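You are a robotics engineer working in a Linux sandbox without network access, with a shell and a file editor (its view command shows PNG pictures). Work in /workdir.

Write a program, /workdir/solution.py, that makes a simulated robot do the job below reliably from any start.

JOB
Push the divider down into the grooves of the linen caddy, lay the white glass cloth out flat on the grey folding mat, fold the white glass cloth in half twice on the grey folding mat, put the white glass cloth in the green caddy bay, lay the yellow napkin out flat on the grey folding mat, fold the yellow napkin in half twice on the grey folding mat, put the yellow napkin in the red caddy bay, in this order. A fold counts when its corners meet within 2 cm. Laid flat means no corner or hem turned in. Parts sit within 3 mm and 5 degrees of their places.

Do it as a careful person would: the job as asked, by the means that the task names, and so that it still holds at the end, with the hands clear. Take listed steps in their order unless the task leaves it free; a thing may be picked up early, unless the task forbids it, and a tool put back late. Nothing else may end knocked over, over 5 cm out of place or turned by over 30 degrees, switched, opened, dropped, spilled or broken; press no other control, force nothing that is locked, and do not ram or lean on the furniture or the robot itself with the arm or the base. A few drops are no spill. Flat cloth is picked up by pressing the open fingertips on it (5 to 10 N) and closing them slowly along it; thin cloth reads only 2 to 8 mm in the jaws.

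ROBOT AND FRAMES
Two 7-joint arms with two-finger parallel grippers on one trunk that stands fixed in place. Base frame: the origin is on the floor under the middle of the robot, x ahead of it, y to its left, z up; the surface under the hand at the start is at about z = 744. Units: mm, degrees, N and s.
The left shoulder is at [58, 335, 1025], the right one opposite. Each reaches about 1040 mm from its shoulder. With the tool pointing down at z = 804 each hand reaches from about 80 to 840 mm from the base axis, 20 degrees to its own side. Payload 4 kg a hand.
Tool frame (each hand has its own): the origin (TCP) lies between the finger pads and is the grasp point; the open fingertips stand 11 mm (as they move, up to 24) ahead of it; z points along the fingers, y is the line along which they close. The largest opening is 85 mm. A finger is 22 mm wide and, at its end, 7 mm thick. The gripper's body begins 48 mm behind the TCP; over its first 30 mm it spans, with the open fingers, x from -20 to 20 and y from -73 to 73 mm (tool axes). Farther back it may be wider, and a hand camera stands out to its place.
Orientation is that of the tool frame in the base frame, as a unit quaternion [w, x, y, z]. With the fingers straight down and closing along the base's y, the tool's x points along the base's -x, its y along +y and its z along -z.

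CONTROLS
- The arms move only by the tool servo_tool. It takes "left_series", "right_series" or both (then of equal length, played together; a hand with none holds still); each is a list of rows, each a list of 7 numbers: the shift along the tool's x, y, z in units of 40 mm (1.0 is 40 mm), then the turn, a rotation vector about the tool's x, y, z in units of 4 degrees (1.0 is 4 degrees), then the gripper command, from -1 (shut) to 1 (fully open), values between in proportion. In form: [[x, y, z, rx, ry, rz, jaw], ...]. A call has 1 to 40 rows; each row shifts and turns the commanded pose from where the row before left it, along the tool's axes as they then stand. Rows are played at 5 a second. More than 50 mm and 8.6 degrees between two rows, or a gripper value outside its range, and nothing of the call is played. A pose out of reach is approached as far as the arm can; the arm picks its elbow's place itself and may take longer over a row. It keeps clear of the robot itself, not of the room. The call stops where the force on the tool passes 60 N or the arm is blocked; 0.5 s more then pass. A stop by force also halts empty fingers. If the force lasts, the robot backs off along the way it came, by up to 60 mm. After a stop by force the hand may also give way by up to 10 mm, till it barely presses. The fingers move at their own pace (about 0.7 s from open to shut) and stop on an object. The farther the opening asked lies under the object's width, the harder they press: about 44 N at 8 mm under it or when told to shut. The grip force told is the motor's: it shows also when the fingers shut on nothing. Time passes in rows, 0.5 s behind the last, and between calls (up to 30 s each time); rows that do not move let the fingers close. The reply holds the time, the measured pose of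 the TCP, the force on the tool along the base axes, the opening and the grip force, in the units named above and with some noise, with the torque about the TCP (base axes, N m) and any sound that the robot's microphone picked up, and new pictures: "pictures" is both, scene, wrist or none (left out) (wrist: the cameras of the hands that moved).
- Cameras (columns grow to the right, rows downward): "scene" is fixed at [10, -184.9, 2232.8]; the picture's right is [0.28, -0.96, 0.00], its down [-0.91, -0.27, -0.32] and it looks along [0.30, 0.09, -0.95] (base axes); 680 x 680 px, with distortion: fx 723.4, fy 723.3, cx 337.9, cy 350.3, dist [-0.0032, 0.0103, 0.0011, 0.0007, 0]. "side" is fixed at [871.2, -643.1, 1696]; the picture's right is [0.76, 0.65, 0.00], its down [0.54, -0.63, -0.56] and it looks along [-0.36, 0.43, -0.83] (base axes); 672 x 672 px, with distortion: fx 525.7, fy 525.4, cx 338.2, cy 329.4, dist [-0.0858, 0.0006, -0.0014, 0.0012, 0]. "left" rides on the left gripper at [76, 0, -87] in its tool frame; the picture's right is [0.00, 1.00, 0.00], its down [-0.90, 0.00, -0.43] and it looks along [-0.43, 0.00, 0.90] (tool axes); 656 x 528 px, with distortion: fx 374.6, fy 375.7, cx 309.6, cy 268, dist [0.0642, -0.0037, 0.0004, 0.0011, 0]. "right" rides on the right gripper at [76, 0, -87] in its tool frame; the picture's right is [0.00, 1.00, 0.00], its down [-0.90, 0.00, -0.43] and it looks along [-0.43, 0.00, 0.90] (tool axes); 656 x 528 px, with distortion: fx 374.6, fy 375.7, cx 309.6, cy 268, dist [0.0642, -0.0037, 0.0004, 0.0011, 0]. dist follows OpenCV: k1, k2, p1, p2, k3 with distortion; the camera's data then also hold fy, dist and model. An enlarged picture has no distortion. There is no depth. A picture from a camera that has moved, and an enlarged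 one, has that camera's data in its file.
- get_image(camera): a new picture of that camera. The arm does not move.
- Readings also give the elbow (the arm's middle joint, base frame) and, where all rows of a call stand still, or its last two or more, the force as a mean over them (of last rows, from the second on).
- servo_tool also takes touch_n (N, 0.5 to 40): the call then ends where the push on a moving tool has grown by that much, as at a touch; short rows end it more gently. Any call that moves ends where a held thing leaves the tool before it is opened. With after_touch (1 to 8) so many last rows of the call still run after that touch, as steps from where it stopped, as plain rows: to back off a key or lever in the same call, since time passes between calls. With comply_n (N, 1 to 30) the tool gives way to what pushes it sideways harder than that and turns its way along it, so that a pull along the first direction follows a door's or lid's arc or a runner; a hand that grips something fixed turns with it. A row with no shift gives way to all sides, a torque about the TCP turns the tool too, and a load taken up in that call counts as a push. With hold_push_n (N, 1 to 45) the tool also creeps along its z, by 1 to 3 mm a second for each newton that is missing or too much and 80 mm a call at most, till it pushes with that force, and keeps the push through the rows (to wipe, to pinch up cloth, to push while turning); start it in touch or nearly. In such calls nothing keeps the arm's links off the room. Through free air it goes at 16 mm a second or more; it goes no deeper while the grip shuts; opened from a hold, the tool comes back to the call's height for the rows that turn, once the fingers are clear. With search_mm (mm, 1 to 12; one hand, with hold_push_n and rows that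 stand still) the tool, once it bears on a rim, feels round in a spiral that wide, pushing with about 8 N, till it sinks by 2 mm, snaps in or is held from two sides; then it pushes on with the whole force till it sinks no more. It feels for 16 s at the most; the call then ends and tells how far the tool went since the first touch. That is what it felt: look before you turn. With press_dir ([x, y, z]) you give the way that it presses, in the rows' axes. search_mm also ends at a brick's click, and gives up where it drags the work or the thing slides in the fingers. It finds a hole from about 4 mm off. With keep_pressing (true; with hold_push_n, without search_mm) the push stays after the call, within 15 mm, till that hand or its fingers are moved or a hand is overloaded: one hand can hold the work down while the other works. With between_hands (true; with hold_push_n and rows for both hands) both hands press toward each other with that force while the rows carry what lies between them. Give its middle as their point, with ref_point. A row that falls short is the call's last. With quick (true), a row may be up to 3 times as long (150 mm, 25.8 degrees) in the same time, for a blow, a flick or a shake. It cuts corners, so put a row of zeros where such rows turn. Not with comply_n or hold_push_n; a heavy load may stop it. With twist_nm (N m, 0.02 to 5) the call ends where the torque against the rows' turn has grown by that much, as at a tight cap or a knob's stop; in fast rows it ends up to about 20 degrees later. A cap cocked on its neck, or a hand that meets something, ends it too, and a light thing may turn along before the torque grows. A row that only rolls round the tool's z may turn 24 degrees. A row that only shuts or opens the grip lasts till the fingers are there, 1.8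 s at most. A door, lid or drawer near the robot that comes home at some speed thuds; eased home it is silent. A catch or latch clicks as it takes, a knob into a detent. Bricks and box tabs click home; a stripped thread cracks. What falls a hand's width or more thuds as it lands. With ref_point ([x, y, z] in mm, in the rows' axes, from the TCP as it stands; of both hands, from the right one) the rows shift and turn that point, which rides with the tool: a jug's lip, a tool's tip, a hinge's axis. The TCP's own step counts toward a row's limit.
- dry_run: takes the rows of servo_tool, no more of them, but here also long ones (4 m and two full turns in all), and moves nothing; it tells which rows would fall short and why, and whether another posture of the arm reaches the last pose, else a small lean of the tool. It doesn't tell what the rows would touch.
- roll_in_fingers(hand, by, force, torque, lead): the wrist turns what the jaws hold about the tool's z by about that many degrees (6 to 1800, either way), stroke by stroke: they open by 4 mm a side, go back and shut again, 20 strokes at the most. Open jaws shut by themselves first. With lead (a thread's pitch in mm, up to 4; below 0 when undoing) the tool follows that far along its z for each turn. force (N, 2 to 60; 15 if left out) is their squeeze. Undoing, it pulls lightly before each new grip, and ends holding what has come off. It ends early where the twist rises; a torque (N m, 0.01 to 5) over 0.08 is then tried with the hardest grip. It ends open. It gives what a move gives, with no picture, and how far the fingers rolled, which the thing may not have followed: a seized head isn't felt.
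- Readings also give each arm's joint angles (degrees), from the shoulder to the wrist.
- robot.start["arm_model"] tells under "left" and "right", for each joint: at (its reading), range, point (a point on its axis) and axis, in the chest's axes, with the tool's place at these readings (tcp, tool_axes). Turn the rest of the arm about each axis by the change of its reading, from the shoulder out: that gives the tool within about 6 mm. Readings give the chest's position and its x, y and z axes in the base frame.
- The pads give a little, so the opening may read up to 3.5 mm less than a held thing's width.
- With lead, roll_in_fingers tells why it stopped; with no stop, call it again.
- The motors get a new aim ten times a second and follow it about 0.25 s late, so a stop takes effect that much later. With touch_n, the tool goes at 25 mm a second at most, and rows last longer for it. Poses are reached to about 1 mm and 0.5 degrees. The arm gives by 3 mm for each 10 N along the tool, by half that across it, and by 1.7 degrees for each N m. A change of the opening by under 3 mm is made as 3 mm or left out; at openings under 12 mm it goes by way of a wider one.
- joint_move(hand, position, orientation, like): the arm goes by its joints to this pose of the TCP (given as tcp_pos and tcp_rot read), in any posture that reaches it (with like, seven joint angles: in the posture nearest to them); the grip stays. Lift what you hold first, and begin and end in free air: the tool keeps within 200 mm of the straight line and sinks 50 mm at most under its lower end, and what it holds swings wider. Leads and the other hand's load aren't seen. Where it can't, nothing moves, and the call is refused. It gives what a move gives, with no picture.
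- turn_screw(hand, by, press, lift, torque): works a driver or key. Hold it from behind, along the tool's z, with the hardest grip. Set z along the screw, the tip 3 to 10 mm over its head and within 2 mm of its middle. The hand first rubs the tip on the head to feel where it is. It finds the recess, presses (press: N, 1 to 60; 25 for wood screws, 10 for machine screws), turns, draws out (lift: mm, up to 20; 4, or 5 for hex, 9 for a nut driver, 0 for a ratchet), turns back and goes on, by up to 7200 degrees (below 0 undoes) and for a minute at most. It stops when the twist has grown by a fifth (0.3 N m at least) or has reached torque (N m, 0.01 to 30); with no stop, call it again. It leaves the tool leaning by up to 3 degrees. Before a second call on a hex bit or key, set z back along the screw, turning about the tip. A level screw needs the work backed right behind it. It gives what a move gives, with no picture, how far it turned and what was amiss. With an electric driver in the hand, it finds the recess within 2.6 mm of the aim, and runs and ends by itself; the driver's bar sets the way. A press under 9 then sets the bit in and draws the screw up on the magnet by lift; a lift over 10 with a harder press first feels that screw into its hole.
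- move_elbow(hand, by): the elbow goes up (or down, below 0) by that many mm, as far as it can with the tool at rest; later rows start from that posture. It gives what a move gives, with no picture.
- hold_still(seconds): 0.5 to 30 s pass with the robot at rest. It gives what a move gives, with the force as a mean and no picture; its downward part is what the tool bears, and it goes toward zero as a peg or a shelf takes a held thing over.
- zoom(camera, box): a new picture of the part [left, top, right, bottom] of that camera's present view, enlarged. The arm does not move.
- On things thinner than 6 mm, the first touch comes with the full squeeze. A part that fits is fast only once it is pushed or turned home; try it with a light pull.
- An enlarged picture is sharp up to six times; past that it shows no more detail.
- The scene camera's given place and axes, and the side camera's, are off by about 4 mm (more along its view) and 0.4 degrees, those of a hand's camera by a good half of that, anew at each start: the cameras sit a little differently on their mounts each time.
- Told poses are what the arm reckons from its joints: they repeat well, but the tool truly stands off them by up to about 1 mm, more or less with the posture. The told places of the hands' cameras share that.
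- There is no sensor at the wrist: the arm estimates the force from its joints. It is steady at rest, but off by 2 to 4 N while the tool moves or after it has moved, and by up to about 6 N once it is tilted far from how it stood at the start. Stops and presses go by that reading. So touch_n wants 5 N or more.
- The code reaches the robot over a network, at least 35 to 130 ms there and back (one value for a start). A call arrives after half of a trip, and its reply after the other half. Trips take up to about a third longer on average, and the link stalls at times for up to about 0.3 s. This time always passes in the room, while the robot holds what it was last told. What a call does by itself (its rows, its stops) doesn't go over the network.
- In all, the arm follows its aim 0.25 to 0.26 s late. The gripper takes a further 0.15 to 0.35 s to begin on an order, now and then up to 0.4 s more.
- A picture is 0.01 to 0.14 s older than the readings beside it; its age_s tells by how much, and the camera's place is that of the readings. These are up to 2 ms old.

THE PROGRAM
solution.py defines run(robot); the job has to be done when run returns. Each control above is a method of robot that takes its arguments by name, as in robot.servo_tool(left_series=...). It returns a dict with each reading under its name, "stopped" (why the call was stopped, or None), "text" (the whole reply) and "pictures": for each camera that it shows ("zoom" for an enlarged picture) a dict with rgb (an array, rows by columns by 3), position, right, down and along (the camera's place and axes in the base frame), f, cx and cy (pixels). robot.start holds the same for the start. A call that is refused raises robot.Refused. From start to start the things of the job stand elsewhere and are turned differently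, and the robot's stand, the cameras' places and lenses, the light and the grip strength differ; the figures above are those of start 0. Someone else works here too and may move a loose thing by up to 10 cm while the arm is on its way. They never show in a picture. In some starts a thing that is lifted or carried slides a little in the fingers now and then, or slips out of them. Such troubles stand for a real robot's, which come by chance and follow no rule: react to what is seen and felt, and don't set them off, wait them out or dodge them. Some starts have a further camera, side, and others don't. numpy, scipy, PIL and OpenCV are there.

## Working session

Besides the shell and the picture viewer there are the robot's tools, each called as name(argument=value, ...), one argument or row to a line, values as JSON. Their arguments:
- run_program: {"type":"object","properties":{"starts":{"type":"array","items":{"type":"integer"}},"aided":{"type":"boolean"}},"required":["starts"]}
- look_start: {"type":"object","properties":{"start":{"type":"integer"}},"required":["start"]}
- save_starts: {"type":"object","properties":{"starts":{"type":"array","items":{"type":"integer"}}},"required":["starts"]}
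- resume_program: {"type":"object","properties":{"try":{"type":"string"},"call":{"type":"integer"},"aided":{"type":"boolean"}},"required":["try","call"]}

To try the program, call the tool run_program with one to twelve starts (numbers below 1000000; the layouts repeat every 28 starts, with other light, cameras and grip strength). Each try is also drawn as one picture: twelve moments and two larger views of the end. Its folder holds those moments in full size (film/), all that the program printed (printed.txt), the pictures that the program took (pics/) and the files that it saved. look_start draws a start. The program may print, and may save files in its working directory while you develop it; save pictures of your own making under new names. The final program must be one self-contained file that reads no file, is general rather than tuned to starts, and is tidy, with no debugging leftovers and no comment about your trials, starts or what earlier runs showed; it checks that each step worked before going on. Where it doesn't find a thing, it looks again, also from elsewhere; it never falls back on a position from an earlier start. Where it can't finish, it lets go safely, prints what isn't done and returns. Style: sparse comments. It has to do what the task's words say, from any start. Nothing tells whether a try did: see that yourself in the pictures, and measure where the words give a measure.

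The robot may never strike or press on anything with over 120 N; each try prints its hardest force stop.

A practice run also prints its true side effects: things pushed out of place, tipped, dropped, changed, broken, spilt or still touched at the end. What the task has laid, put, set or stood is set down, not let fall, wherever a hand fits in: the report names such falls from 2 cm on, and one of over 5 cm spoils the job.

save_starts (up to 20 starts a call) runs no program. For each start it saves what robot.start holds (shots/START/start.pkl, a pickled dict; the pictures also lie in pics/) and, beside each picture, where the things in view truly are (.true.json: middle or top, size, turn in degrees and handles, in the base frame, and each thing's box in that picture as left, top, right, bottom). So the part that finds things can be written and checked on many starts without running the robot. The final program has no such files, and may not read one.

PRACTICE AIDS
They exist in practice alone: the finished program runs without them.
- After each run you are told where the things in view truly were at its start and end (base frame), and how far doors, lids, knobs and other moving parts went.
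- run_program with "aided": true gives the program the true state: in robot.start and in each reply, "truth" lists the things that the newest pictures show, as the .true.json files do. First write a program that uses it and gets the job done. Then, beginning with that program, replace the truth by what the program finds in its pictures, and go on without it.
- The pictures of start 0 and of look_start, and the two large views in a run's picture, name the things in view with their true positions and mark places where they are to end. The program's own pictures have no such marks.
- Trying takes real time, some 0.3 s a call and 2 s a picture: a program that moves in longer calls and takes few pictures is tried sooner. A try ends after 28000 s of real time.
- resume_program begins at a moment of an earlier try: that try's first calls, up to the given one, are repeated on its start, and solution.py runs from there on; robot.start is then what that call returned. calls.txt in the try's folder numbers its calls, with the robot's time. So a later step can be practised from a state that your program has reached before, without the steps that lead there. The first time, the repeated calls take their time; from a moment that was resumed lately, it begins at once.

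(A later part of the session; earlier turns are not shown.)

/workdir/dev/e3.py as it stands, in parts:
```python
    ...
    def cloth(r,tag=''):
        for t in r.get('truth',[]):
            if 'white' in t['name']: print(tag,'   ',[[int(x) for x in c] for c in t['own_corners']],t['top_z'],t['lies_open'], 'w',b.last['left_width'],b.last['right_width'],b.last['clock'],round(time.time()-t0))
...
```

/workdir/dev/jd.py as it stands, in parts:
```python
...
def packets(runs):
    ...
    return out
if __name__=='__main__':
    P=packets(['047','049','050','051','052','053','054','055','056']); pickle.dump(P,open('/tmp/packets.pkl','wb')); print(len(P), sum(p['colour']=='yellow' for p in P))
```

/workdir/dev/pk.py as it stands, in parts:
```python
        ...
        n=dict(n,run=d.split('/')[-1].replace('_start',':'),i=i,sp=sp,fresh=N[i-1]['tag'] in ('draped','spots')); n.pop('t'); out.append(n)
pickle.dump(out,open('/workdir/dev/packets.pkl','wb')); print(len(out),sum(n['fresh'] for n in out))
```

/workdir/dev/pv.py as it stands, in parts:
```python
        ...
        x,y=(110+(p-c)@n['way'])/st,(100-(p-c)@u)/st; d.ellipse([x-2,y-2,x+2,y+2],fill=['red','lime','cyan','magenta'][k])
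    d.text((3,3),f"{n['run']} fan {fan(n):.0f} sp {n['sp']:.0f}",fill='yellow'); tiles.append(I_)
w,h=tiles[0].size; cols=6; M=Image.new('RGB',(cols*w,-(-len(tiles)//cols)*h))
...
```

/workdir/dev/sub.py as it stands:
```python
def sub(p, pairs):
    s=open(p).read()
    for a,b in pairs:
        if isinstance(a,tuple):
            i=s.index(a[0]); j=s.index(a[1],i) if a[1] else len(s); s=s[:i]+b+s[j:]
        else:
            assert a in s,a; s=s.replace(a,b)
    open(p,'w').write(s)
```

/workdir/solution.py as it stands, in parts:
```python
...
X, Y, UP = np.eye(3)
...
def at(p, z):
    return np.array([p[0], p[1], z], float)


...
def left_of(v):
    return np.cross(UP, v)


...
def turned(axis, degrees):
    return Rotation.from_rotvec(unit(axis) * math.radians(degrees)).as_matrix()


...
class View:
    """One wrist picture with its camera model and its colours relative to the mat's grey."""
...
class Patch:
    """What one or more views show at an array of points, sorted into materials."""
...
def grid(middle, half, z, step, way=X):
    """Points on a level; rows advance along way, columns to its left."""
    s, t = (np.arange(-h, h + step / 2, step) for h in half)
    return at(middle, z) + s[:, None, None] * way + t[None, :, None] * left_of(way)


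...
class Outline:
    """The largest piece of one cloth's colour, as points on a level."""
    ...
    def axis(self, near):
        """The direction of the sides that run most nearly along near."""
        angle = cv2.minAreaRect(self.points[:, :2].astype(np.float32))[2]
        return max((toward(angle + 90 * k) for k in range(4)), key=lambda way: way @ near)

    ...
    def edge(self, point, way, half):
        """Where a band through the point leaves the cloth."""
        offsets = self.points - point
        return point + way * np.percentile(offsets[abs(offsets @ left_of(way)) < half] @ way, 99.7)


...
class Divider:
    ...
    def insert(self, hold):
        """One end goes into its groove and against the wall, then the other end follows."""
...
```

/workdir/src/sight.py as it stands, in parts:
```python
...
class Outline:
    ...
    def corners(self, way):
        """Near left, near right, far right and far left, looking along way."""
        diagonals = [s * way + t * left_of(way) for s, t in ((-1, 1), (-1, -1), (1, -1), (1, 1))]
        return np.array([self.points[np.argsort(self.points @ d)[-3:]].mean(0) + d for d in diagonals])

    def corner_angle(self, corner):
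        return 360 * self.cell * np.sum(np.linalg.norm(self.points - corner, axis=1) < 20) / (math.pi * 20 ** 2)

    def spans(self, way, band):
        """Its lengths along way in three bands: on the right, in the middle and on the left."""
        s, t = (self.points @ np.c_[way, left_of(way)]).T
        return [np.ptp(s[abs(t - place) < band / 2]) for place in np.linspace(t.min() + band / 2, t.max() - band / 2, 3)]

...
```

View /workdir/pics/m.png

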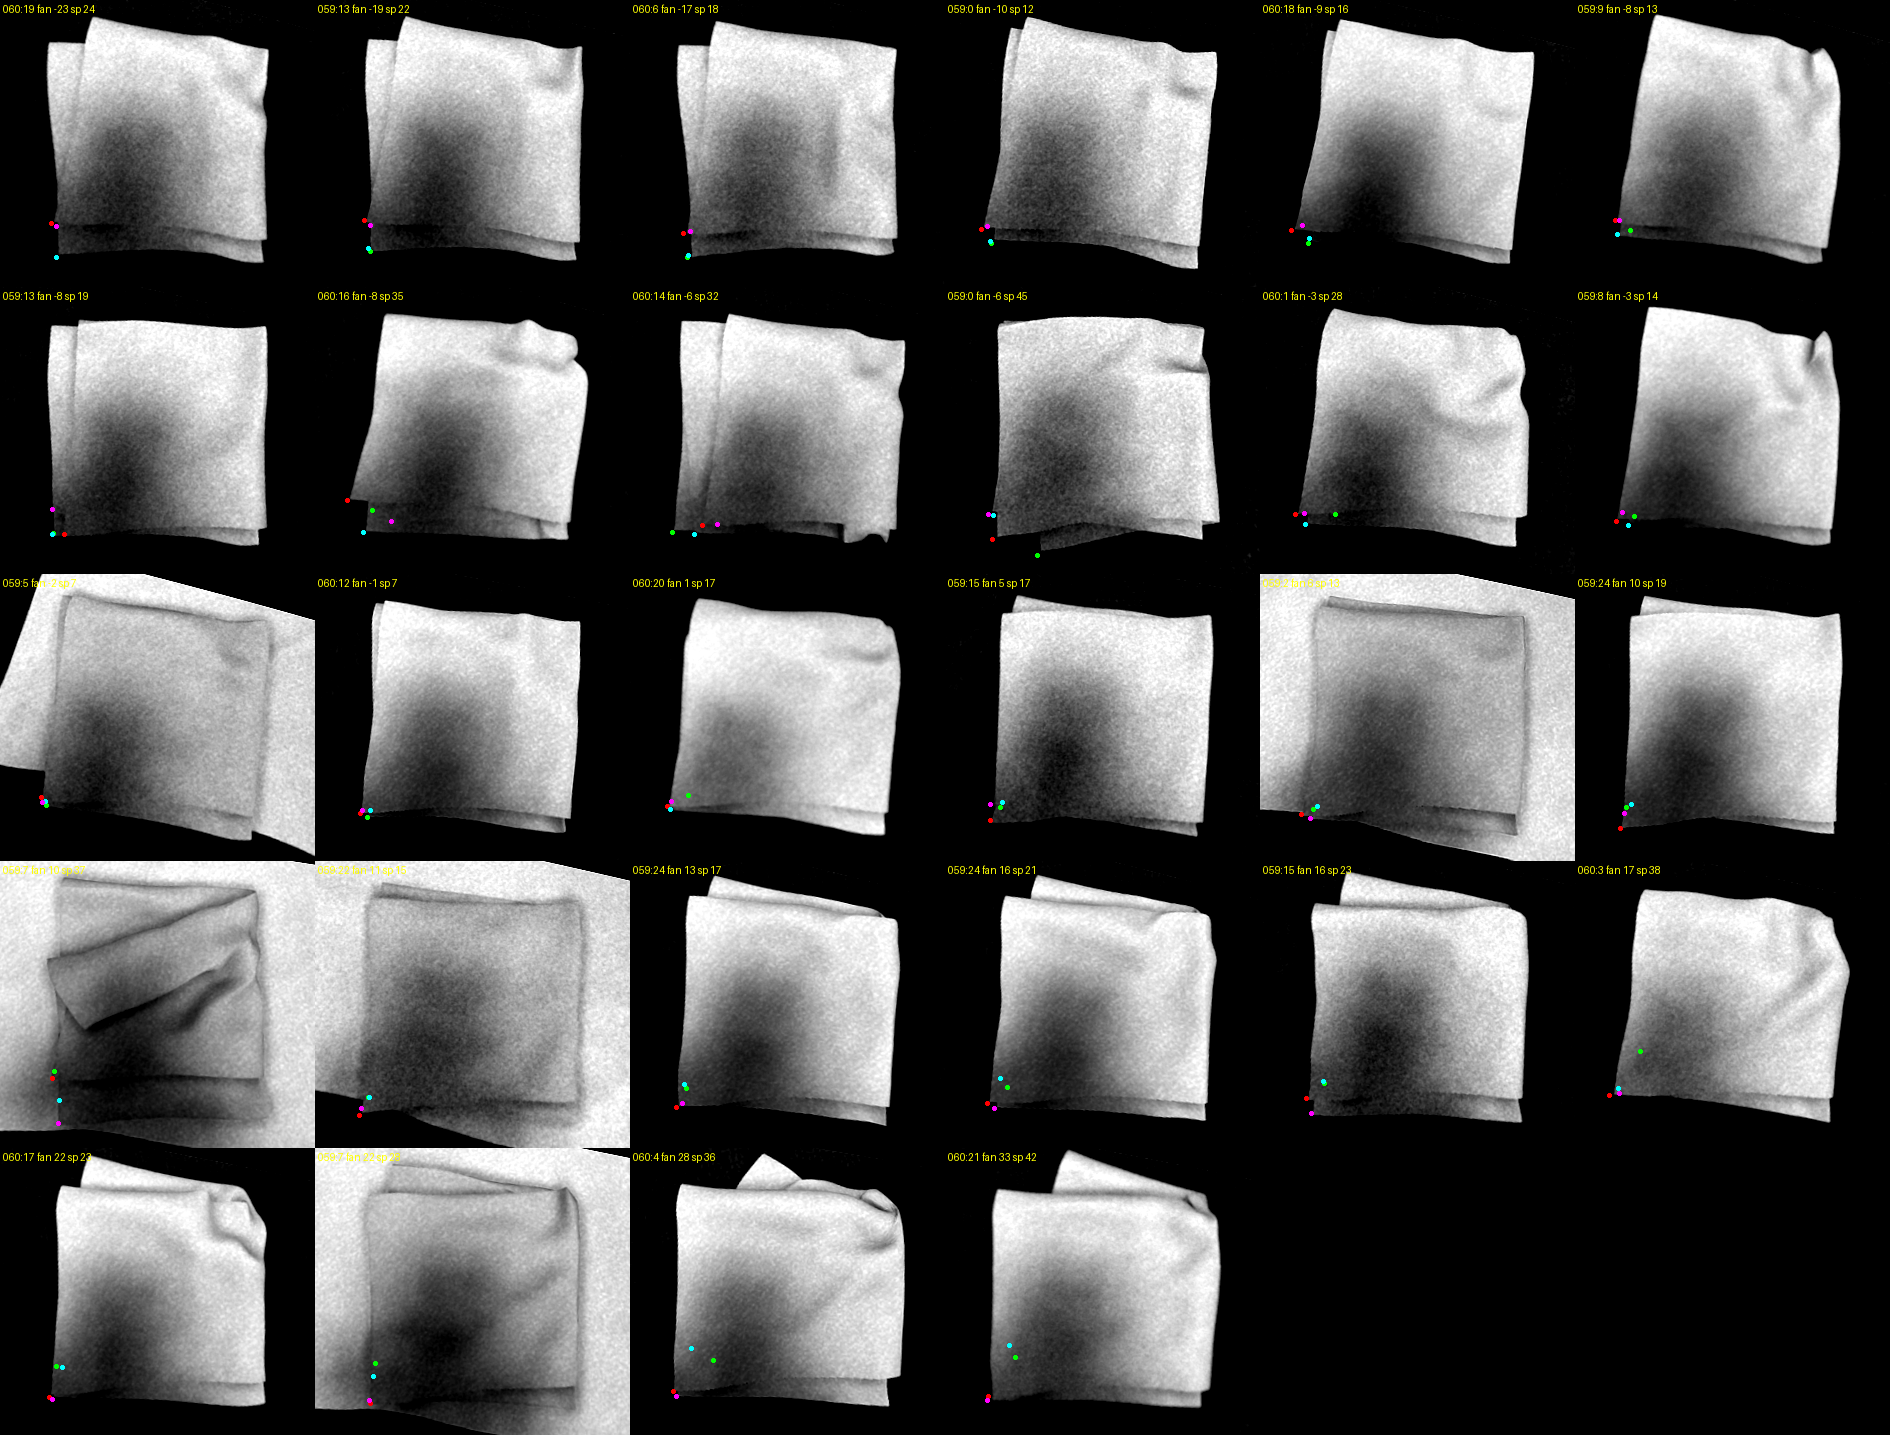

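```bash
cd /workdir; cat dev/tab2.py; python3 dev/tab2.py yellow 052 053 054 055 056 057 058 059 060; python3 dev/tab2.py white 058 059 060
```

```text
import sys,glob,re
col=sys.argv[1]
for run in sys.argv[2:]:
    for d in sorted(glob.glob(f'/workdir/runs/{run}_start*'),key=lambda d:int(d.split('start')[-1])):
        try: L=[re.sub(r'^\[\d+\] ','',l.rstrip()) for l in open(d+'/log.txt')]
        except: continue
        prev=None;out=[];g=False;w=''
        for i,l in enumerate(L):
            if l.startswith(col+' ') and 'SPREAD' in l:
                s=re.sub(',','',l.split(' at ')[0][len(col)+1:]).replace('SPREAD','>')
                if s.startswith('gripped'): g=True; out=[prev]; w=re.sub(r'\s*pinch|[(),\[\]]','',L[i-1]).split()[-2:]
                elif s.startswith('see'):
                    prev=s[4:]
                    if g: print(run,d.split('start')[-1].rjust(3),out[0],' => ',prev,w); g=False
052   3 a [5 -6 -1 1] b [1 -1 -3 3] > 12  =>  a [-2 0 1 2] b [6 -4 -4 3] > 11 ['8.3', '747']
052   6 a [10 -17 3 5] b [6 -11 0 6] > 32  =>  a [2 -34 16 17] b [8 3 -10 -2] > 52 ['25.5', '746']
052  12 a [4 -4 -2 2] b [5 0 -2 -2] > 9  =>  a [-4 -1 -1 5] b [9 -2 -4 -4] > 16 ['4.6', '746']
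052  14 a [-1 4 9 -12] b [21 -22 -15 17] > 43  =>  a [-25 13 21 -9] b [34 -26 -21 13] > 72 ['32.6', '746']
052  16 a [7 -5 0 -2] b [2 -3 1 0] > 15  =>  a [-1 -3 1 3] b [9 -7 -2 0] > 18 ['30.6', '746']
052  18 a [0 1 1 -3] b [-13 12 11 -9] > 25  =>  a [-14 9 9 -5] b [-1 5 5 -10] > 24 ['10.6', '746']
054   4 a [21 -18 -8 5] b [0 -13 9 4] > 41  =>  a [12 -21 -1 11] b [3 -4 2 -1] > 34 ['1.5', '42.9']
057   1 a [5 -3 -5 3] b [-3 3 0 0] > 10  =>  a [-27 7 8 11] b [0 0 0 0] > 46 ['1.5', '24.8']
057   3 a [4 -1 -16 14] b [-4 -26 19 11] > 47  =>  a [-3 1 -16 18] b [4 -26 13 9] > 43 ['4.3', '5.6']
057   4 a [13 -18 -15 20] b [-5 -19 16 7] > 45  =>  a [-5 -5 -2 12] b [4 -26 11 10] > 39 ['3.3', '43.2']
057  12 a [8 -9 -17 19] b [0 -18 16 2] > 38  =>  a [-4 0 -17 21] b [6 -22 11 5] > 39 ['2.8', '28.9']
057  14 a [20 -17 -15 11] b [-1 -4 5 0] > 37  =>  a [10 -12 -12 13] b [9 -6 2 -6] > 27 ['9.2', '29.9']
057  16 a [2 -6 1 3] b [2 -17 1 15] > 33  =>  a [-6 -2 4 4] b [5 -18 0 13] > 32 ['5.3', '22.0']
057  17 a [2 -3 -2 2] b [7 -6 -12 11] > 23  =>  a [-4 0 2 2] b [14 -10 -13 9] > 27 ['4.8', '4.6']
057  18 a [18 -23 -15 19] b [-14 -8 19 4] > 47  =>  a [10 -23 -3 17] b [-2 -5 15 -8] > 42 ['2.0', '42.2']
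057  19 a [11 -17 -14 20] b [-5 -16 14 6] > 43  =>  a [-5 -4 -2 10] b [6 -23 9 8] > 34 ['2.4', '31.6']
057  20 a [6 -5 -2 2] b [10 -5 -9 4] > 21  =>  a [-1 -2 0 2] b [16 -6 -11 2] > 27 ['2.9', '43.6']
057  21 a [20 -21 -16 17] b [-18 -22 26 14] > 56  =>  a [9 -24 -5 21] b [2 -17 15 0] > 48 ['2.0', '24.2']
058   7 a [23 -15 -12 4] b [-5 0 9 -4] > 39  =>  a [12 -7 -6 1] b [3 -2 3 -4] > 19 ['4.7', '3.9']
058  15 a [18 -17 -12 10] b [-3 -3 9 -4] > 34  =>  a [10 -7 -7 3] b [10 -14 3 1] > 29 ['4.8', '8.3']
059   0 a [7 -24 7 11] b [6 17 -11 -12] > 45  =>  a [5 -21 6 10] b [7 18 -11 -13] > 44 ['2.4', '15.6']
059   0 a [5 -21 6 10] b [7 18 -11 -13] > 44  =>  a [-2 -20 9 13] b [10 15 -13 -13] > 43 ['2.1', '44.4']
059   2 a [7 -2 -5 0] b [2 -2 -4 4] > 13  =>  a [4 -2 -3 1] b [4 -2 -5 3] > 12 ['2.3', '43.9']
059   2 a [4 -2 -3 1] b [4 -2 -5 3] > 12  =>  a [2 -3 -1 2] b [7 -2 -7 2] > 14 ['5.3', '43.7']
059   7 a [1 -2 -1 2] b [12 -16 -7 10] > 28  =>  a [-6 2 2 3] b [17 -15 -9 7] > 32 ['5.1', '3.8']
059   8 a [7 -7 -2 2] b [2 -2 5 -5] > 14  =>  a [2 -3 -3 4] b [8 -5 0 -3] > 13 ['2.7', '21.4']
059   9 a [4 -7 2 1] b [-4 3 6 -4] > 13  =>  a [-5 -4 4 5] b [5 -2 3 -6] > 16 ['2.5', '21.5']
059   9 a [-5 -4 4 5] b [5 -2 3 -6] > 16  =>  a [-8 -5 6 7] b [9 0 0 -8] > 22 ['4.8', '3.4']
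059  15 a [4 -3 -5 4] b [8 -1 -5 -3] > 17  =>  a [-3 0 -1 5] b [12 -1 -6 -4] > 20 ['2.9', '38.9']
059  24 a [4 -1 -4 1] b [10 -4 -6 0] > 19  =>  a [-1 0 -2 3] b [15 -5 -9 -1] > 24 ['4.0', '15.2']
060   1 a [10 -18 4 4] b [-1 -2 5 -2] > 28  =>  a [9 -12 3 1] b [-2 0 6 -4] > 21 ['2.5', '24.8']
060   4 a [28 -24 -9 5] b [-24 4 -4 24] > 59  =>  a [24 -20 -8 4] b [-1 -4 -8 13] > 44 ['2.9', '42.9']
060   6 a [-4 2 1 0] b [1 6 4 -12] > 18  =>  a [-11 3 2 6] b [7 3 1 -12] > 26 ['1.7', '26.2']
060   6 a [-11 3 2 6] b [7 3 1 -12] > 26  =>  a [-27 8 8 10] b [18 1 -1 -18] > 51 ['1.9', '26.2']
060  12 a [3 -1 -3 2] b [0 3 -2 -2] > 7  =>  a [0 -2 -2 4] b [8 0 -6 -2] > 14 ['3.2', '28.7']
060  14 a [-4 17 2 -15] b [-3 2 4 -3] > 32  =>  a [-30 22 12 -3] b [15 -1 -2 -11] > 54 ['2.3', '33.0']
060  16 a [15 -3 4 -16] b [-11 -4 12 4] > 35  =>  a [6 -3 9 -12] b [-1 -6 6 0] > 21 ['2.7', '30.4']
060  18 a [8 -4 -5 0] b [-3 6 3 -6] > 16  =>  a [1 -3 -3 5] b [8 0 -2 -6] > 15 ['4.8', '6.0']
060  19 a [0 0 0 0] b [-5 9 9 -13] > 22  =>  a [-13 9 9 -5] b [3 4 2 -9] > 22 ['3.2', '31.8']
060  20 a [5 -10 3 2] b [2 -5 5 -1] > 17  =>  a [2 -7 4 2] b [3 -7 5 -1] > 16 ['1.6', '43.9']
060  20 a [2 -7 4 2] b [3 -7 5 -1] > 16  =>  a [-6 -4 8 2] b [10 -3 1 -8] > 19 ['1.9', '43.6']
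060  21 a [23 -17 -12 5] b [-26 4 -6 28] > 57  =>  a [19 -20 -3 3] b [-8 -1 -11 20] > 40 ['9.6', '23.6']
058   2 a [-1 -4 2 3] b [9 1 0 -10] > 19  =>  a [-9 -2 4 7] b [10 -1 0 -9] > 24 ['0.0', '35.9']
058   5 a [-2 -1 1 2] b [6 3 1 -9] > 16  =>  a [1 -4 0 4] b [6 2 0 -8] > 15 ['5.9', '12.4']
058   7 a [8 -15 2 5] b [0 -8 -1 10] > 26  =>  a [-6 -9 8 8] b [4 -9 -3 8] > 24 ['2.0', '25.1']
058   8 a [4 -5 -1 2] b [-5 2 2 1] > 12  =>  a [-30 6 11 13] b [13 -2 -3 -7] > 50 ['1.9', '21.3']
058   9 a [5 -12 1 6] b [3 5 -5 -3] > 20  =>  a [0 -6 1 5] b [11 -1 -6 -4] > 17 ['5.9', '11.4']
058  10 a [4 -10 1 5] b [0 3 1 -4] > 17  =>  a [1 -7 0 6] b [7 -1 -1 -5] > 13 ['5.9', '13.9']
058  11 a [3 -7 2 3] b [5 3 2 -9] > 15  =>  a [2 -6 0 3] b [7 0 -1 -6] > 14 ['4.3', '27.2']
058  13 a [1 -3 1 2] b [6 3 2 -11] > 17  =>  a [2 -5 -1 3] b [7 2 1 -10] > 16 ['4.0', '42.8']
058  15 a [1 -4 0 4] b [7 0 0 -6] > 13  =>  a [-2 -3 0 6] b [12 -3 -3 -6] > 19 ['4.0', '38.6']
058  24 a [2 -4 1 2] b [5 2 1 -9] > 14  =>  a [-21 3 7 12] b [25 -7 -5 -12] > 50 ['6.7', '32.1']
059   0 a [15 -32 4 12] b [-17 -14 8 22] > 57  =>  a [9 -20 3 7] b [-17 -9 7 20] > 40 ['3.3', '43.7']
059   2 a [5 -5 -2 3] b [9 1 -2 -8] > 17  =>  a [0 -3 -1 4] b [10 0 -3 -7] > 18 ['2.1', '43.9']
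059   8 a [18 -36 8 10] b [-15 -1 10 5] > 56  =>  a [16 -22 2 4] b [5 -9 4 1] > 40 ['4.9', '20.9']
059   9 a [1 -5 4 1] b [-11 0 12 -1] > 25  =>  a [3 -8 2 3] b [-9 1 10 -2] > 22 ['4.8', '1.9']
059  11 a [18 -56 20 18] b [2 -8 10 -5] > 78  =>  a [18 -56 19 18] b [4 -15 12 -2] > 80 ['1.9', '26.7']
059  11 a [18 -56 19 18] b [4 -15 12 -2] > 80  =>  a [17 -57 20 20] b [5 -14 11 -3] > 81 ['1.9', '27.1']
059  11 a [8 -6 -2 0] b [3 6 5 -14] > 21  =>  a [-10 1 2 7] b [10 1 1 -13] > 29 ['4.9', '3.3']
059  13 a [5 -7 -1 2] b [5 1 -2 -4] > 13  =>  a [5 -6 -2 3] b [9 -2 -4 -2] > 15 ['4.4', '42.9']
059  15 a [6 -5 -2 1] b [3 3 -1 -5] > 12  =>  a [3 -3 -3 3] b [7 0 -2 -5] > 12 ['4.5', '38.9']
059  24 a [1 -5 1 3] b [3 3 2 -9] > 15  =>  a [1 -3 0 3] b [6 1 1 -8] > 14 ['4.0', '43.8']
060   1 a [6 -6 -1 1] b [1 5 4 -10] > 17  =>  a [-15 2 5 8] b [18 -3 -2 -13] > 38 ['8.7', '16.6']
060   3 a [5 -5 0 0] b [5 5 3 -13] > 18  =>  a [4 -5 -3 4] b [7 3 2 -12] > 18 ['4.0', '36.1']
060   4 a [3 -5 -1 4] b [5 -2 -1 -2] > 11  =>  a [1 -5 -1 4] b [9 -3 -4 -1] > 14 ['5.5', '26.1']
060   6 a [5 -7 1 1] b [6 2 1 -9] > 16  =>  a [3 -5 0 3] b [8 0 -1 -7] > 18 ['4.3', '25.9']
060  12 a [1 -6 1 3] b [7 0 -1 -6] > 14  =>  a [1 -6 0 4] b [10 -2 -2 -5] > 15 ['6.0', '9.3']
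060  14 a [4 -5 -1 3] b [4 2 -3 -3] > 10  =>  a [4 -6 -1 4] b [11 -2 -4 -4] > 16 ['6.3', '9.4']
060  16 a [4 -7 1 2] b [5 4 1 -10] > 17  =>  a [5 -7 0 3] b [7 2 0 -9] > 16 ['5.3', '20.8']
060  17 a [6 -5 -2 1] b [7 0 -3 -4] > 14  =>  a [2 -3 -2 3] b [9 0 -3 -5] > 14 ['4.4', '36.3']
060  18 a [3 -9 0 6] b [-2 1 -1 2] > 15  =>  a [0 -5 1 4] b [6 -3 -4 1] > 12 ['4.5', '41.8']
060  19 a [9 -10 -5 6] b [-1 4 0 -3] > 19  =>  a [3 -5 -3 5] b [6 0 -2 -4] > 11 ['6.0', '18.6']
060  20 a [10 -14 -4 8] b [-4 5 1 -2] > 25  =>  a [2 -7 -1 5] b [5 -1 -2 -2] > 13 ['5.5', '26.3']
060  21 a [7 -11 0 4] b [-2 2 0 -1] > 19  =>  a [2 -6 0 5] b [3 -1 -1 0] > 11 ['5.2', '5.0']
```

```bash
cd /workdir; python3 dev/pv.py white 059 45
```

```text
25 (1890, 1435)
```

View /workdir/pics/m.png

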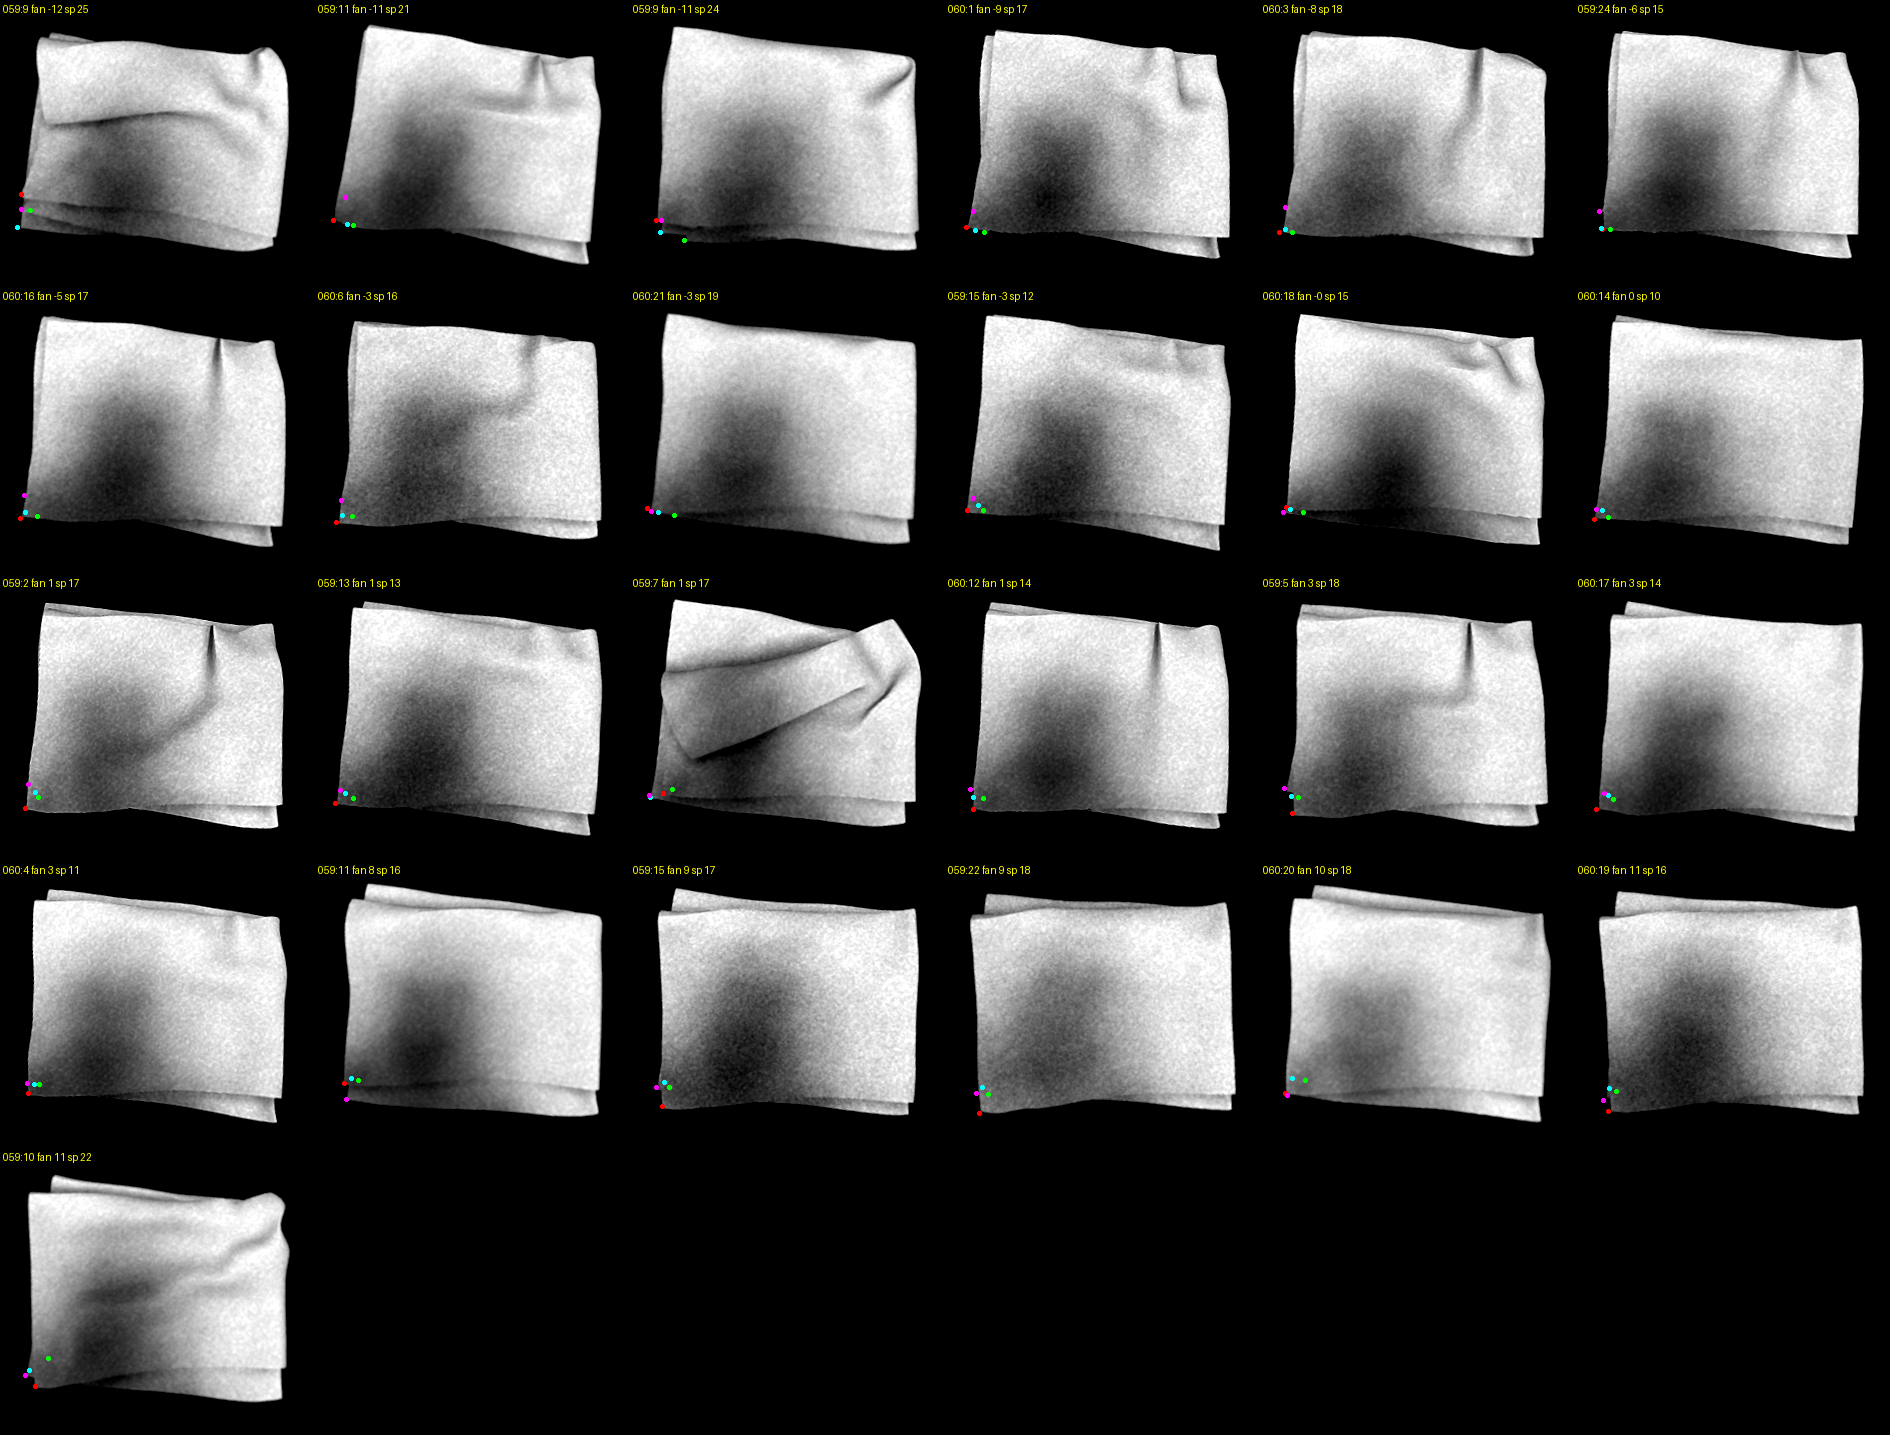

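```bash
cd /workdir; cat > dev/be.py <<'E'
import sys,pickle; sys.path.insert(0,'/workdir')
from solution import *
from PIL import Image, ImageDraw
ALL=pickle.load(open('/workdir/dev/packets.pkl','rb'))
def G(n): w=n['way']; return (n['C']-n['C'].mean(0))@np.array([-w,-left_of(w)]).T
def fan(n): g=G(n)[:,1]; return (g[0]+g[3]-g[1]-g[2])/2
def load(n):
    v=View(n['view']['picture'],n['view']['mount'],n['view']['grey'])
    o=Outline.__new__(Outline); o.points=n['points'].astype(float); o.cell=2.25; o.area=len(o.points)*2.25; o.view=v; o.kind=n['colour']
    return v,o
def ledge(o, point, out, thr=0.011, dbg=None):
    """How far lower layers stand out beyond the top one where a band through the point leaves the cloth."""
    rim=o.edge(point,out,6); best=np.zeros(97)
    for tilt in range(-16,17,2):
        way=turned(UP,tilt)@out
        patch=Patch([o.view],grid(rim-way*20,(24,18),rim[2],0.5,way))
        inside=ndimage.binary_erosion(patch.mask[o.kind],np.ones((13,1)),border_value=1)
        light=patch.logs[...,:2].mean(-1)
        drop=-2*ndimage.gaussian_filter1d(light,1.6,0,order=1)+2*ndimage.gaussian_filter1d(light,6,0,order=1)*0
        best=np.maximum(best,np.mean(np.clip(drop,-0.03,0.03)*inside,1))
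    peaks=[i for i in range(4,93) if best[i]>thr and best[i]==best[max(0,i-5):i+6].max()]
    if dbg is not None: dbg.append((rim,out,best))
    return (44-peaks[0]*0.5 if peaks else 0.0), rim
def bands(o,way):
    way=o.axis(way); line=left_of(way); s,t=(o.points@np.c_[way,line]).T
    def P(a,b): return at(way*a+line*b,o.points[0,2])
    a0,b0,b1=s.min(),t.min(),t.max()
    return [(P(a0+48,b1-40),line),(P(a0+40,b1-42),-way),(P(a0+40,b0+42),-way),(P(a0+38,b0+40),-line)]
if __name__=='__main__':
    P=[n for n in ALL if n['fresh'] and n['colour']==sys.argv[1] and n['run']>=sys.argv[2] and n['sp']<float(sys.argv[3])]
    P.sort(key=fan); tiles=[]; st=.7
    for n in P[:30]:
        v,o=load(n); u=left_of(n['way']); c=o.points.mean(0)
        g=grid(c,(100,110),750,st,u)[::-1,::-1]; L=Patch([v],g).logs[...,:2].mean(-1)
        H=ndimage.gaussian_filter(L,.8)-ndimage.median_filter(L,15)
        I_=Image.fromarray(np.clip(128+H*2500,0,255).astype(np.uint8)).convert('RGB'); d=ImageDraw.Draw(I_)
        def xy(p): return ((110+(p-c)@n['way'])/st,(100-(p-c)@u)/st)
        for k,p in enumerate(n['C']):
            x,y=xy(p); d.ellipse([x-2,y-2,x+2,y+2],fill=['red','lime','cyan','magenta'][k])
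        E=[];S=[]
        for p,out in bands(o,n['way']):
            dbg=[]; e,rim=ledge(o,p,out,dbg=dbg); E.append(round(e)); S.append(round(dbg[0][2].max()*1000)); d.line([xy(rim),xy(rim-out*e)],fill='red',width=2)
        g_=G(n)
        print(n['run'].ljust(7),'fan %3.0f sp %2.0f'%(fan(n),n['sp']),'a',np.round(g_[:,0]).astype(int),'b',np.round(g_[:,1]).astype(int),E,S)
        d.text((3,3),f"{n['run']} fan {fan(n):.0f} sp {n['sp']:.0f}",fill='yellow'); tiles.append(I_)
    w,h=tiles[0].size; cols=6; M=Image.new('RGB',(cols*w,-(-len(tiles)//cols)*h))
    for k,t in enumerate(tiles): M.paste(t,(k%cols*w,k//cols*h))
    M.save('/workdir/pics/m.png')
E
python3 dev/be.py yellow 059 60
```

```text
060:19  fan -23 sp 24 a [ 3 -1 -1 -1] b [-12  11  11 -10] [0, 23, 0, 20] [10, 22, 7, 29]
059:13  fan -19 sp 22 a [ 3 -1  0 -2] b [-11  11   8  -8] [0, 18, 3, 17] [9, 21, 13, 29]
060:6   fan -17 sp 18 a [ 3  0 -1 -2] b [-8  9  7 -9] [2, 20, 0, 14] [14, 25, 10, 30]
059:0   fan -10 sp 12 a [ 5 -3 -2  0] b [-4  6  4 -6] [2, 6, 0, 36] [18, 23, 8, 29]
060:18  fan  -9 sp 16 a [ 8 -4 -5  0] b [-3  6  3 -6] [0, 3, 0, 39] [8, 19, 4, 26]
059:9   fan  -8 sp 13 a [ 4 -7  2  1] b [-4  3  6 -4] [2, 0, 0, 42] [14, 6, 4, 26]
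059:13  fan  -8 sp 19 a [-6  2  2  2] b [  5   4   5 -13] [0, 18, 0, 42] [5, 28, 4, 19]
060:16  fan  -8 sp 35 a [ 15  -3   4 -16] b [-11  -4  12   4] [3, 0, 0, 32] [13, 5, 3, 18]
060:14  fan  -6 sp 32 a [ -4  17   2 -15] b [-3  2  4 -3] [3, 28, 21, 40] [11, 25, 19, 26]
059:0   fan  -6 sp 45 a [  7 -24   7  11] b [  6  17 -11 -12] [0, 0, 0, 15] [4, 7, 8, 22]
060:1   fan  -3 sp 28 a [ 10 -18   4   4] b [-1 -2  5 -2] [4, 0, 0, 42] [12, 3, 5, 25]
059:8   fan  -3 sp 14 a [ 7 -7 -2  2] b [ 2 -2  5 -5] [0, 0, 0, 42] [3, 6, 8, 29]
059:5   fan  -2 sp  7 a [ 2 -2 -1  1] b [-3  2  0  1] [3, 4, 41, 40] [20, 17, 12, 26]
060:12  fan  -1 sp  7 a [ 3 -1 -3  2] b [ 0  3 -2 -2] [3, 3, 0, 40] [15, 25, 3, 29]
060:20  fan   1 sp 17 a [  5 -10   3   2] b [ 2 -5  5 -1] [3, 3, 0, 6] [23, 17, 5, 28]
059:15  fan   5 sp 17 a [ 4 -3 -5  4] b [ 8 -1 -5 -3] [3, 0, 0, 0] [29, 8, 6, 11]
059:2   fan   6 sp 13 a [ 7 -2 -5  0] b [ 2 -2 -4  4] [11, 0, 0, 6] [16, 5, 2, 22]
059:24  fan  10 sp 19 a [ 4 -1 -4  1] b [10 -4 -6  0] [4, 0, 0, 0] [29, 5, 5, 9]
059:7   fan  10 sp 37 a [ 3  1 -2 -2] b [-11 -16   5  21] [38, 0, 0, 29] [26, 3, 2, 28]
059:22  fan  11 sp 15 a [ 3 -2 -3  2] b [ 8 -5 -5  3] [8, 0, 0, 2] [29, 5, 6, 13]
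059:24  fan  13 sp 17 a [ 4 -3 -1  0] b [ 8 -6 -8  5] [12, 0, 0, 3] [21, 5, 4, 21]
059:24  fan  16 sp 21 a [ 7 -7 -2  2] b [  6  -5 -11  10] [16, 0, 0, 42] [20, 4, 4, 27]
059:15  fan  16 sp 23 a [ 7 -6 -5  3] b [ 3 -7 -9 13] [21, 0, 0, 40] [23, 5, 5, 21]
060:3   fan  17 sp 38 a [  8 -13   2   2] b [  9 -22   5   8] [0, 0, 0, 2] [9, 7, 8, 14]
060:17  fan  22 sp 23 a [ 4 -1 -5  2] b [ 10 -11 -11  12] [21, 0, 0, 6] [20, 5, 5, 24]
059:7   fan  22 sp 28 a [ 1 -2 -1  2] b [ 12 -16  -7  10] [18, 0, 0, 2] [30, 4, 2, 11]
060:4   fan  28 sp 36 a [ 11 -17  -2   8] b [ 12 -10 -18  16] [20, 0, 0, 7] [19, 4, 2, 29]
060:21  fan  33 sp 42 a [  8 -11  -6   9] b [ 15 -12 -21  18] [32, 0, 0, 6] [25, 3, 5, 24]
```

View /workdir/pics/m.png

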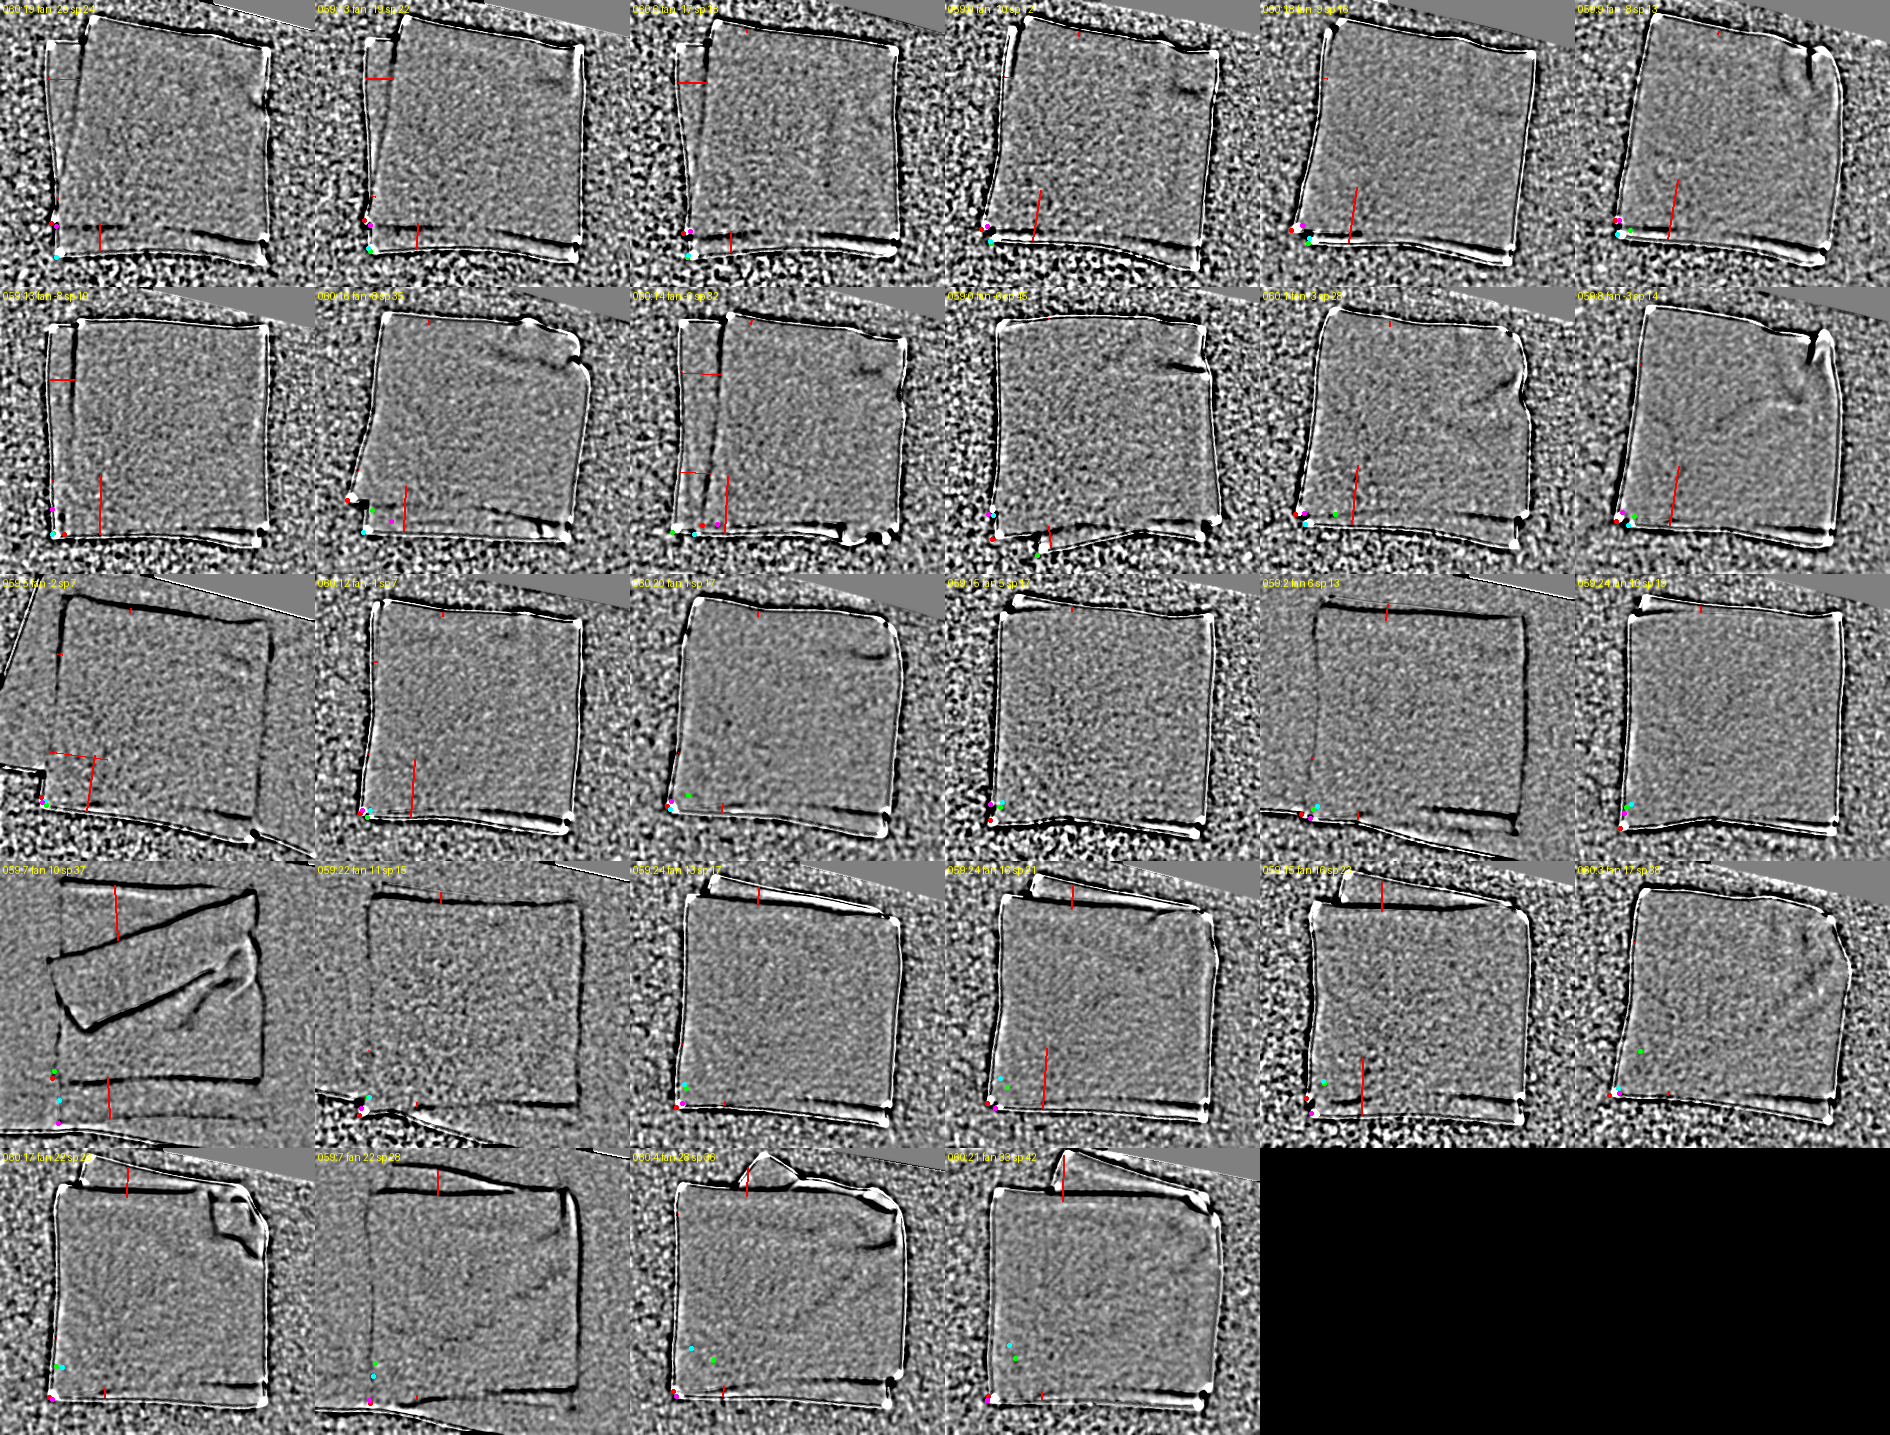

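```bash
cd /workdir; python3 - <<'E'
import sys; sys.path.insert(0,'dev')
from sub import sub
sub('dev/be.py',[("""        drop=-2*ndimage.gaussian_filter1d(light,1.6,0,order=1)+2*ndimage.gaussian_filter1d(light,6,0,order=1)*0
        best=np.maximum(best,np.mean(np.clip(drop,-0.03,0.03)*inside,1))""",
"""        drop=np.mean(np.clip(-2*ndimage.gaussian_filter1d(light,1.6,0,order=1),-0.03,0.04)*inside,1)
        best=np.maximum(best,drop-np.maximum(0,ndimage.median_filter(drop,25,mode='mirror')))"""),("thr=0.011","thr=0.009")])
E
cat > dev/be2.py <<'E'
import sys; sys.path.insert(0,'/workdir/dev')
from be import *
from multiprocessing import Pool
def feat(n):
    v,o=load(n); E=[];S=[]
    for p,out in bands(o,n['way']):
        dbg=[]; e,rim=ledge(o,p,out,dbg=dbg); E.append(e); S.append(dbg[0][2][:84].max())
    way=n['way']; line=left_of(way); B,D=(360,280) if n['colour']=='white' else (299,302)
    c=o.corners(o.axis(way))[3]
    s,t=(o.points@np.c_[o.axis(way),left_of(o.axis(way))]).T
    return dict(run=n['run'],colour=n['colour'],fresh=n['fresh'],sp=n['sp'],G=G(n),fan=fan(n),E=E,S=S,length=o.spans(way,50)[0]-B/2,flare=o.spans(line,50)[2]-D/2,share=4*o.area/B/D,ang=o.corner_angle(c),Ls=np.array(o.spans(way,40))-B/2,Ws=np.array(o.spans(line,40))-D/2)
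if __name__=='__main__':
    P=[n for n in ALL if n['run']>=sys.argv[1]]
    F=Pool(12).map(feat,P); pickle.dump(F,open('/workdir/dev/feat.pkl','wb'))
E
cat > dev/be3.py <<'E'
import sys,pickle,numpy as np
F=[f for f in pickle.load(open('/workdir/dev/feat.pkl','rb')) if f['colour']==sys.argv[1] and f['run']>=sys.argv[2] and (f['fresh'] or len(sys.argv)>3)]
def I(v): return ' '.join('%3.0f'%x for x in v)
for f in sorted(F,key=lambda f:f['sp']):
    print(f['run'].ljust(6),'F' if f['fresh'] else ' ','sp%3.0f fan%4.0f'%(f['sp'],f['fan']),'a',I(f['G'][:,0]),'b',I(f['G'][:,1]),'|E',I(f['E']),'|L',I(f['Ls']),'|W',I(f['Ws']),'| %.2f %3.0f'%(f['share'],f['ang']))
E
python3 dev/be2.py 050; python3 dev/be3.py yellow 050
```

```text
multiprocessing.pool.RemoteTraceback: 
"""
Traceback (most recent call last):
  File "/workdir/dev/be2.py", line 7, in feat
    dbg=[]; e,rim=ledge(o,p,out,dbg=dbg); E.append(e); S.append(dbg[0][2][:84].max())
                  ~~~~~^^^^^^^^^^^^^^^^^
  File "/workdir/dev/be.py", line 13, in ledge
    rim=o.edge(point,out,6); best=np.zeros(97)
  File "/workdir/solution.py", line 562, in edge
    return point + way * np.percentile(offsets[abs(offsets @ left_of(way)) < half] @ way, 99.7)
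                         ~~~~~~~~~~~~~^^^^^^^^^^^^^^^^^^^^^^^^^^^^^^^^^^^^^^^^^^^^^^^^^^^^^^^^^
IndexError: index -1 is out of bounds for axis 0 with size 0
"""

The above exception was the direct cause of the following exception:

Traceback (most recent call last):
  File "/workdir/dev/be2.py", line 14, in <module>
    F=Pool(12).map(feat,P); pickle.dump(F,open('/workdir/dev/feat.pkl','wb'))
IndexError: index -1 is out of bounds for axis 0 with size 0
Traceback (most recent call last):
  File "/workdir/dev/be3.py", line 2, in <module>
    F=[f for f in pickle.load(open('/workdir/dev/feat.pkl','rb')) if f['colour']==sys.argv[1] and f['run']>=sys.argv[2] and (f['fresh'] or len(sys.argv)>3)]
                              ~~~~^^^^^^^^^^^^^^^^^^^^^^^^^^^^^^
FileNotFoundError: [Errno 2] No such file or directory: '/workdir/dev/feat.pkl'
```

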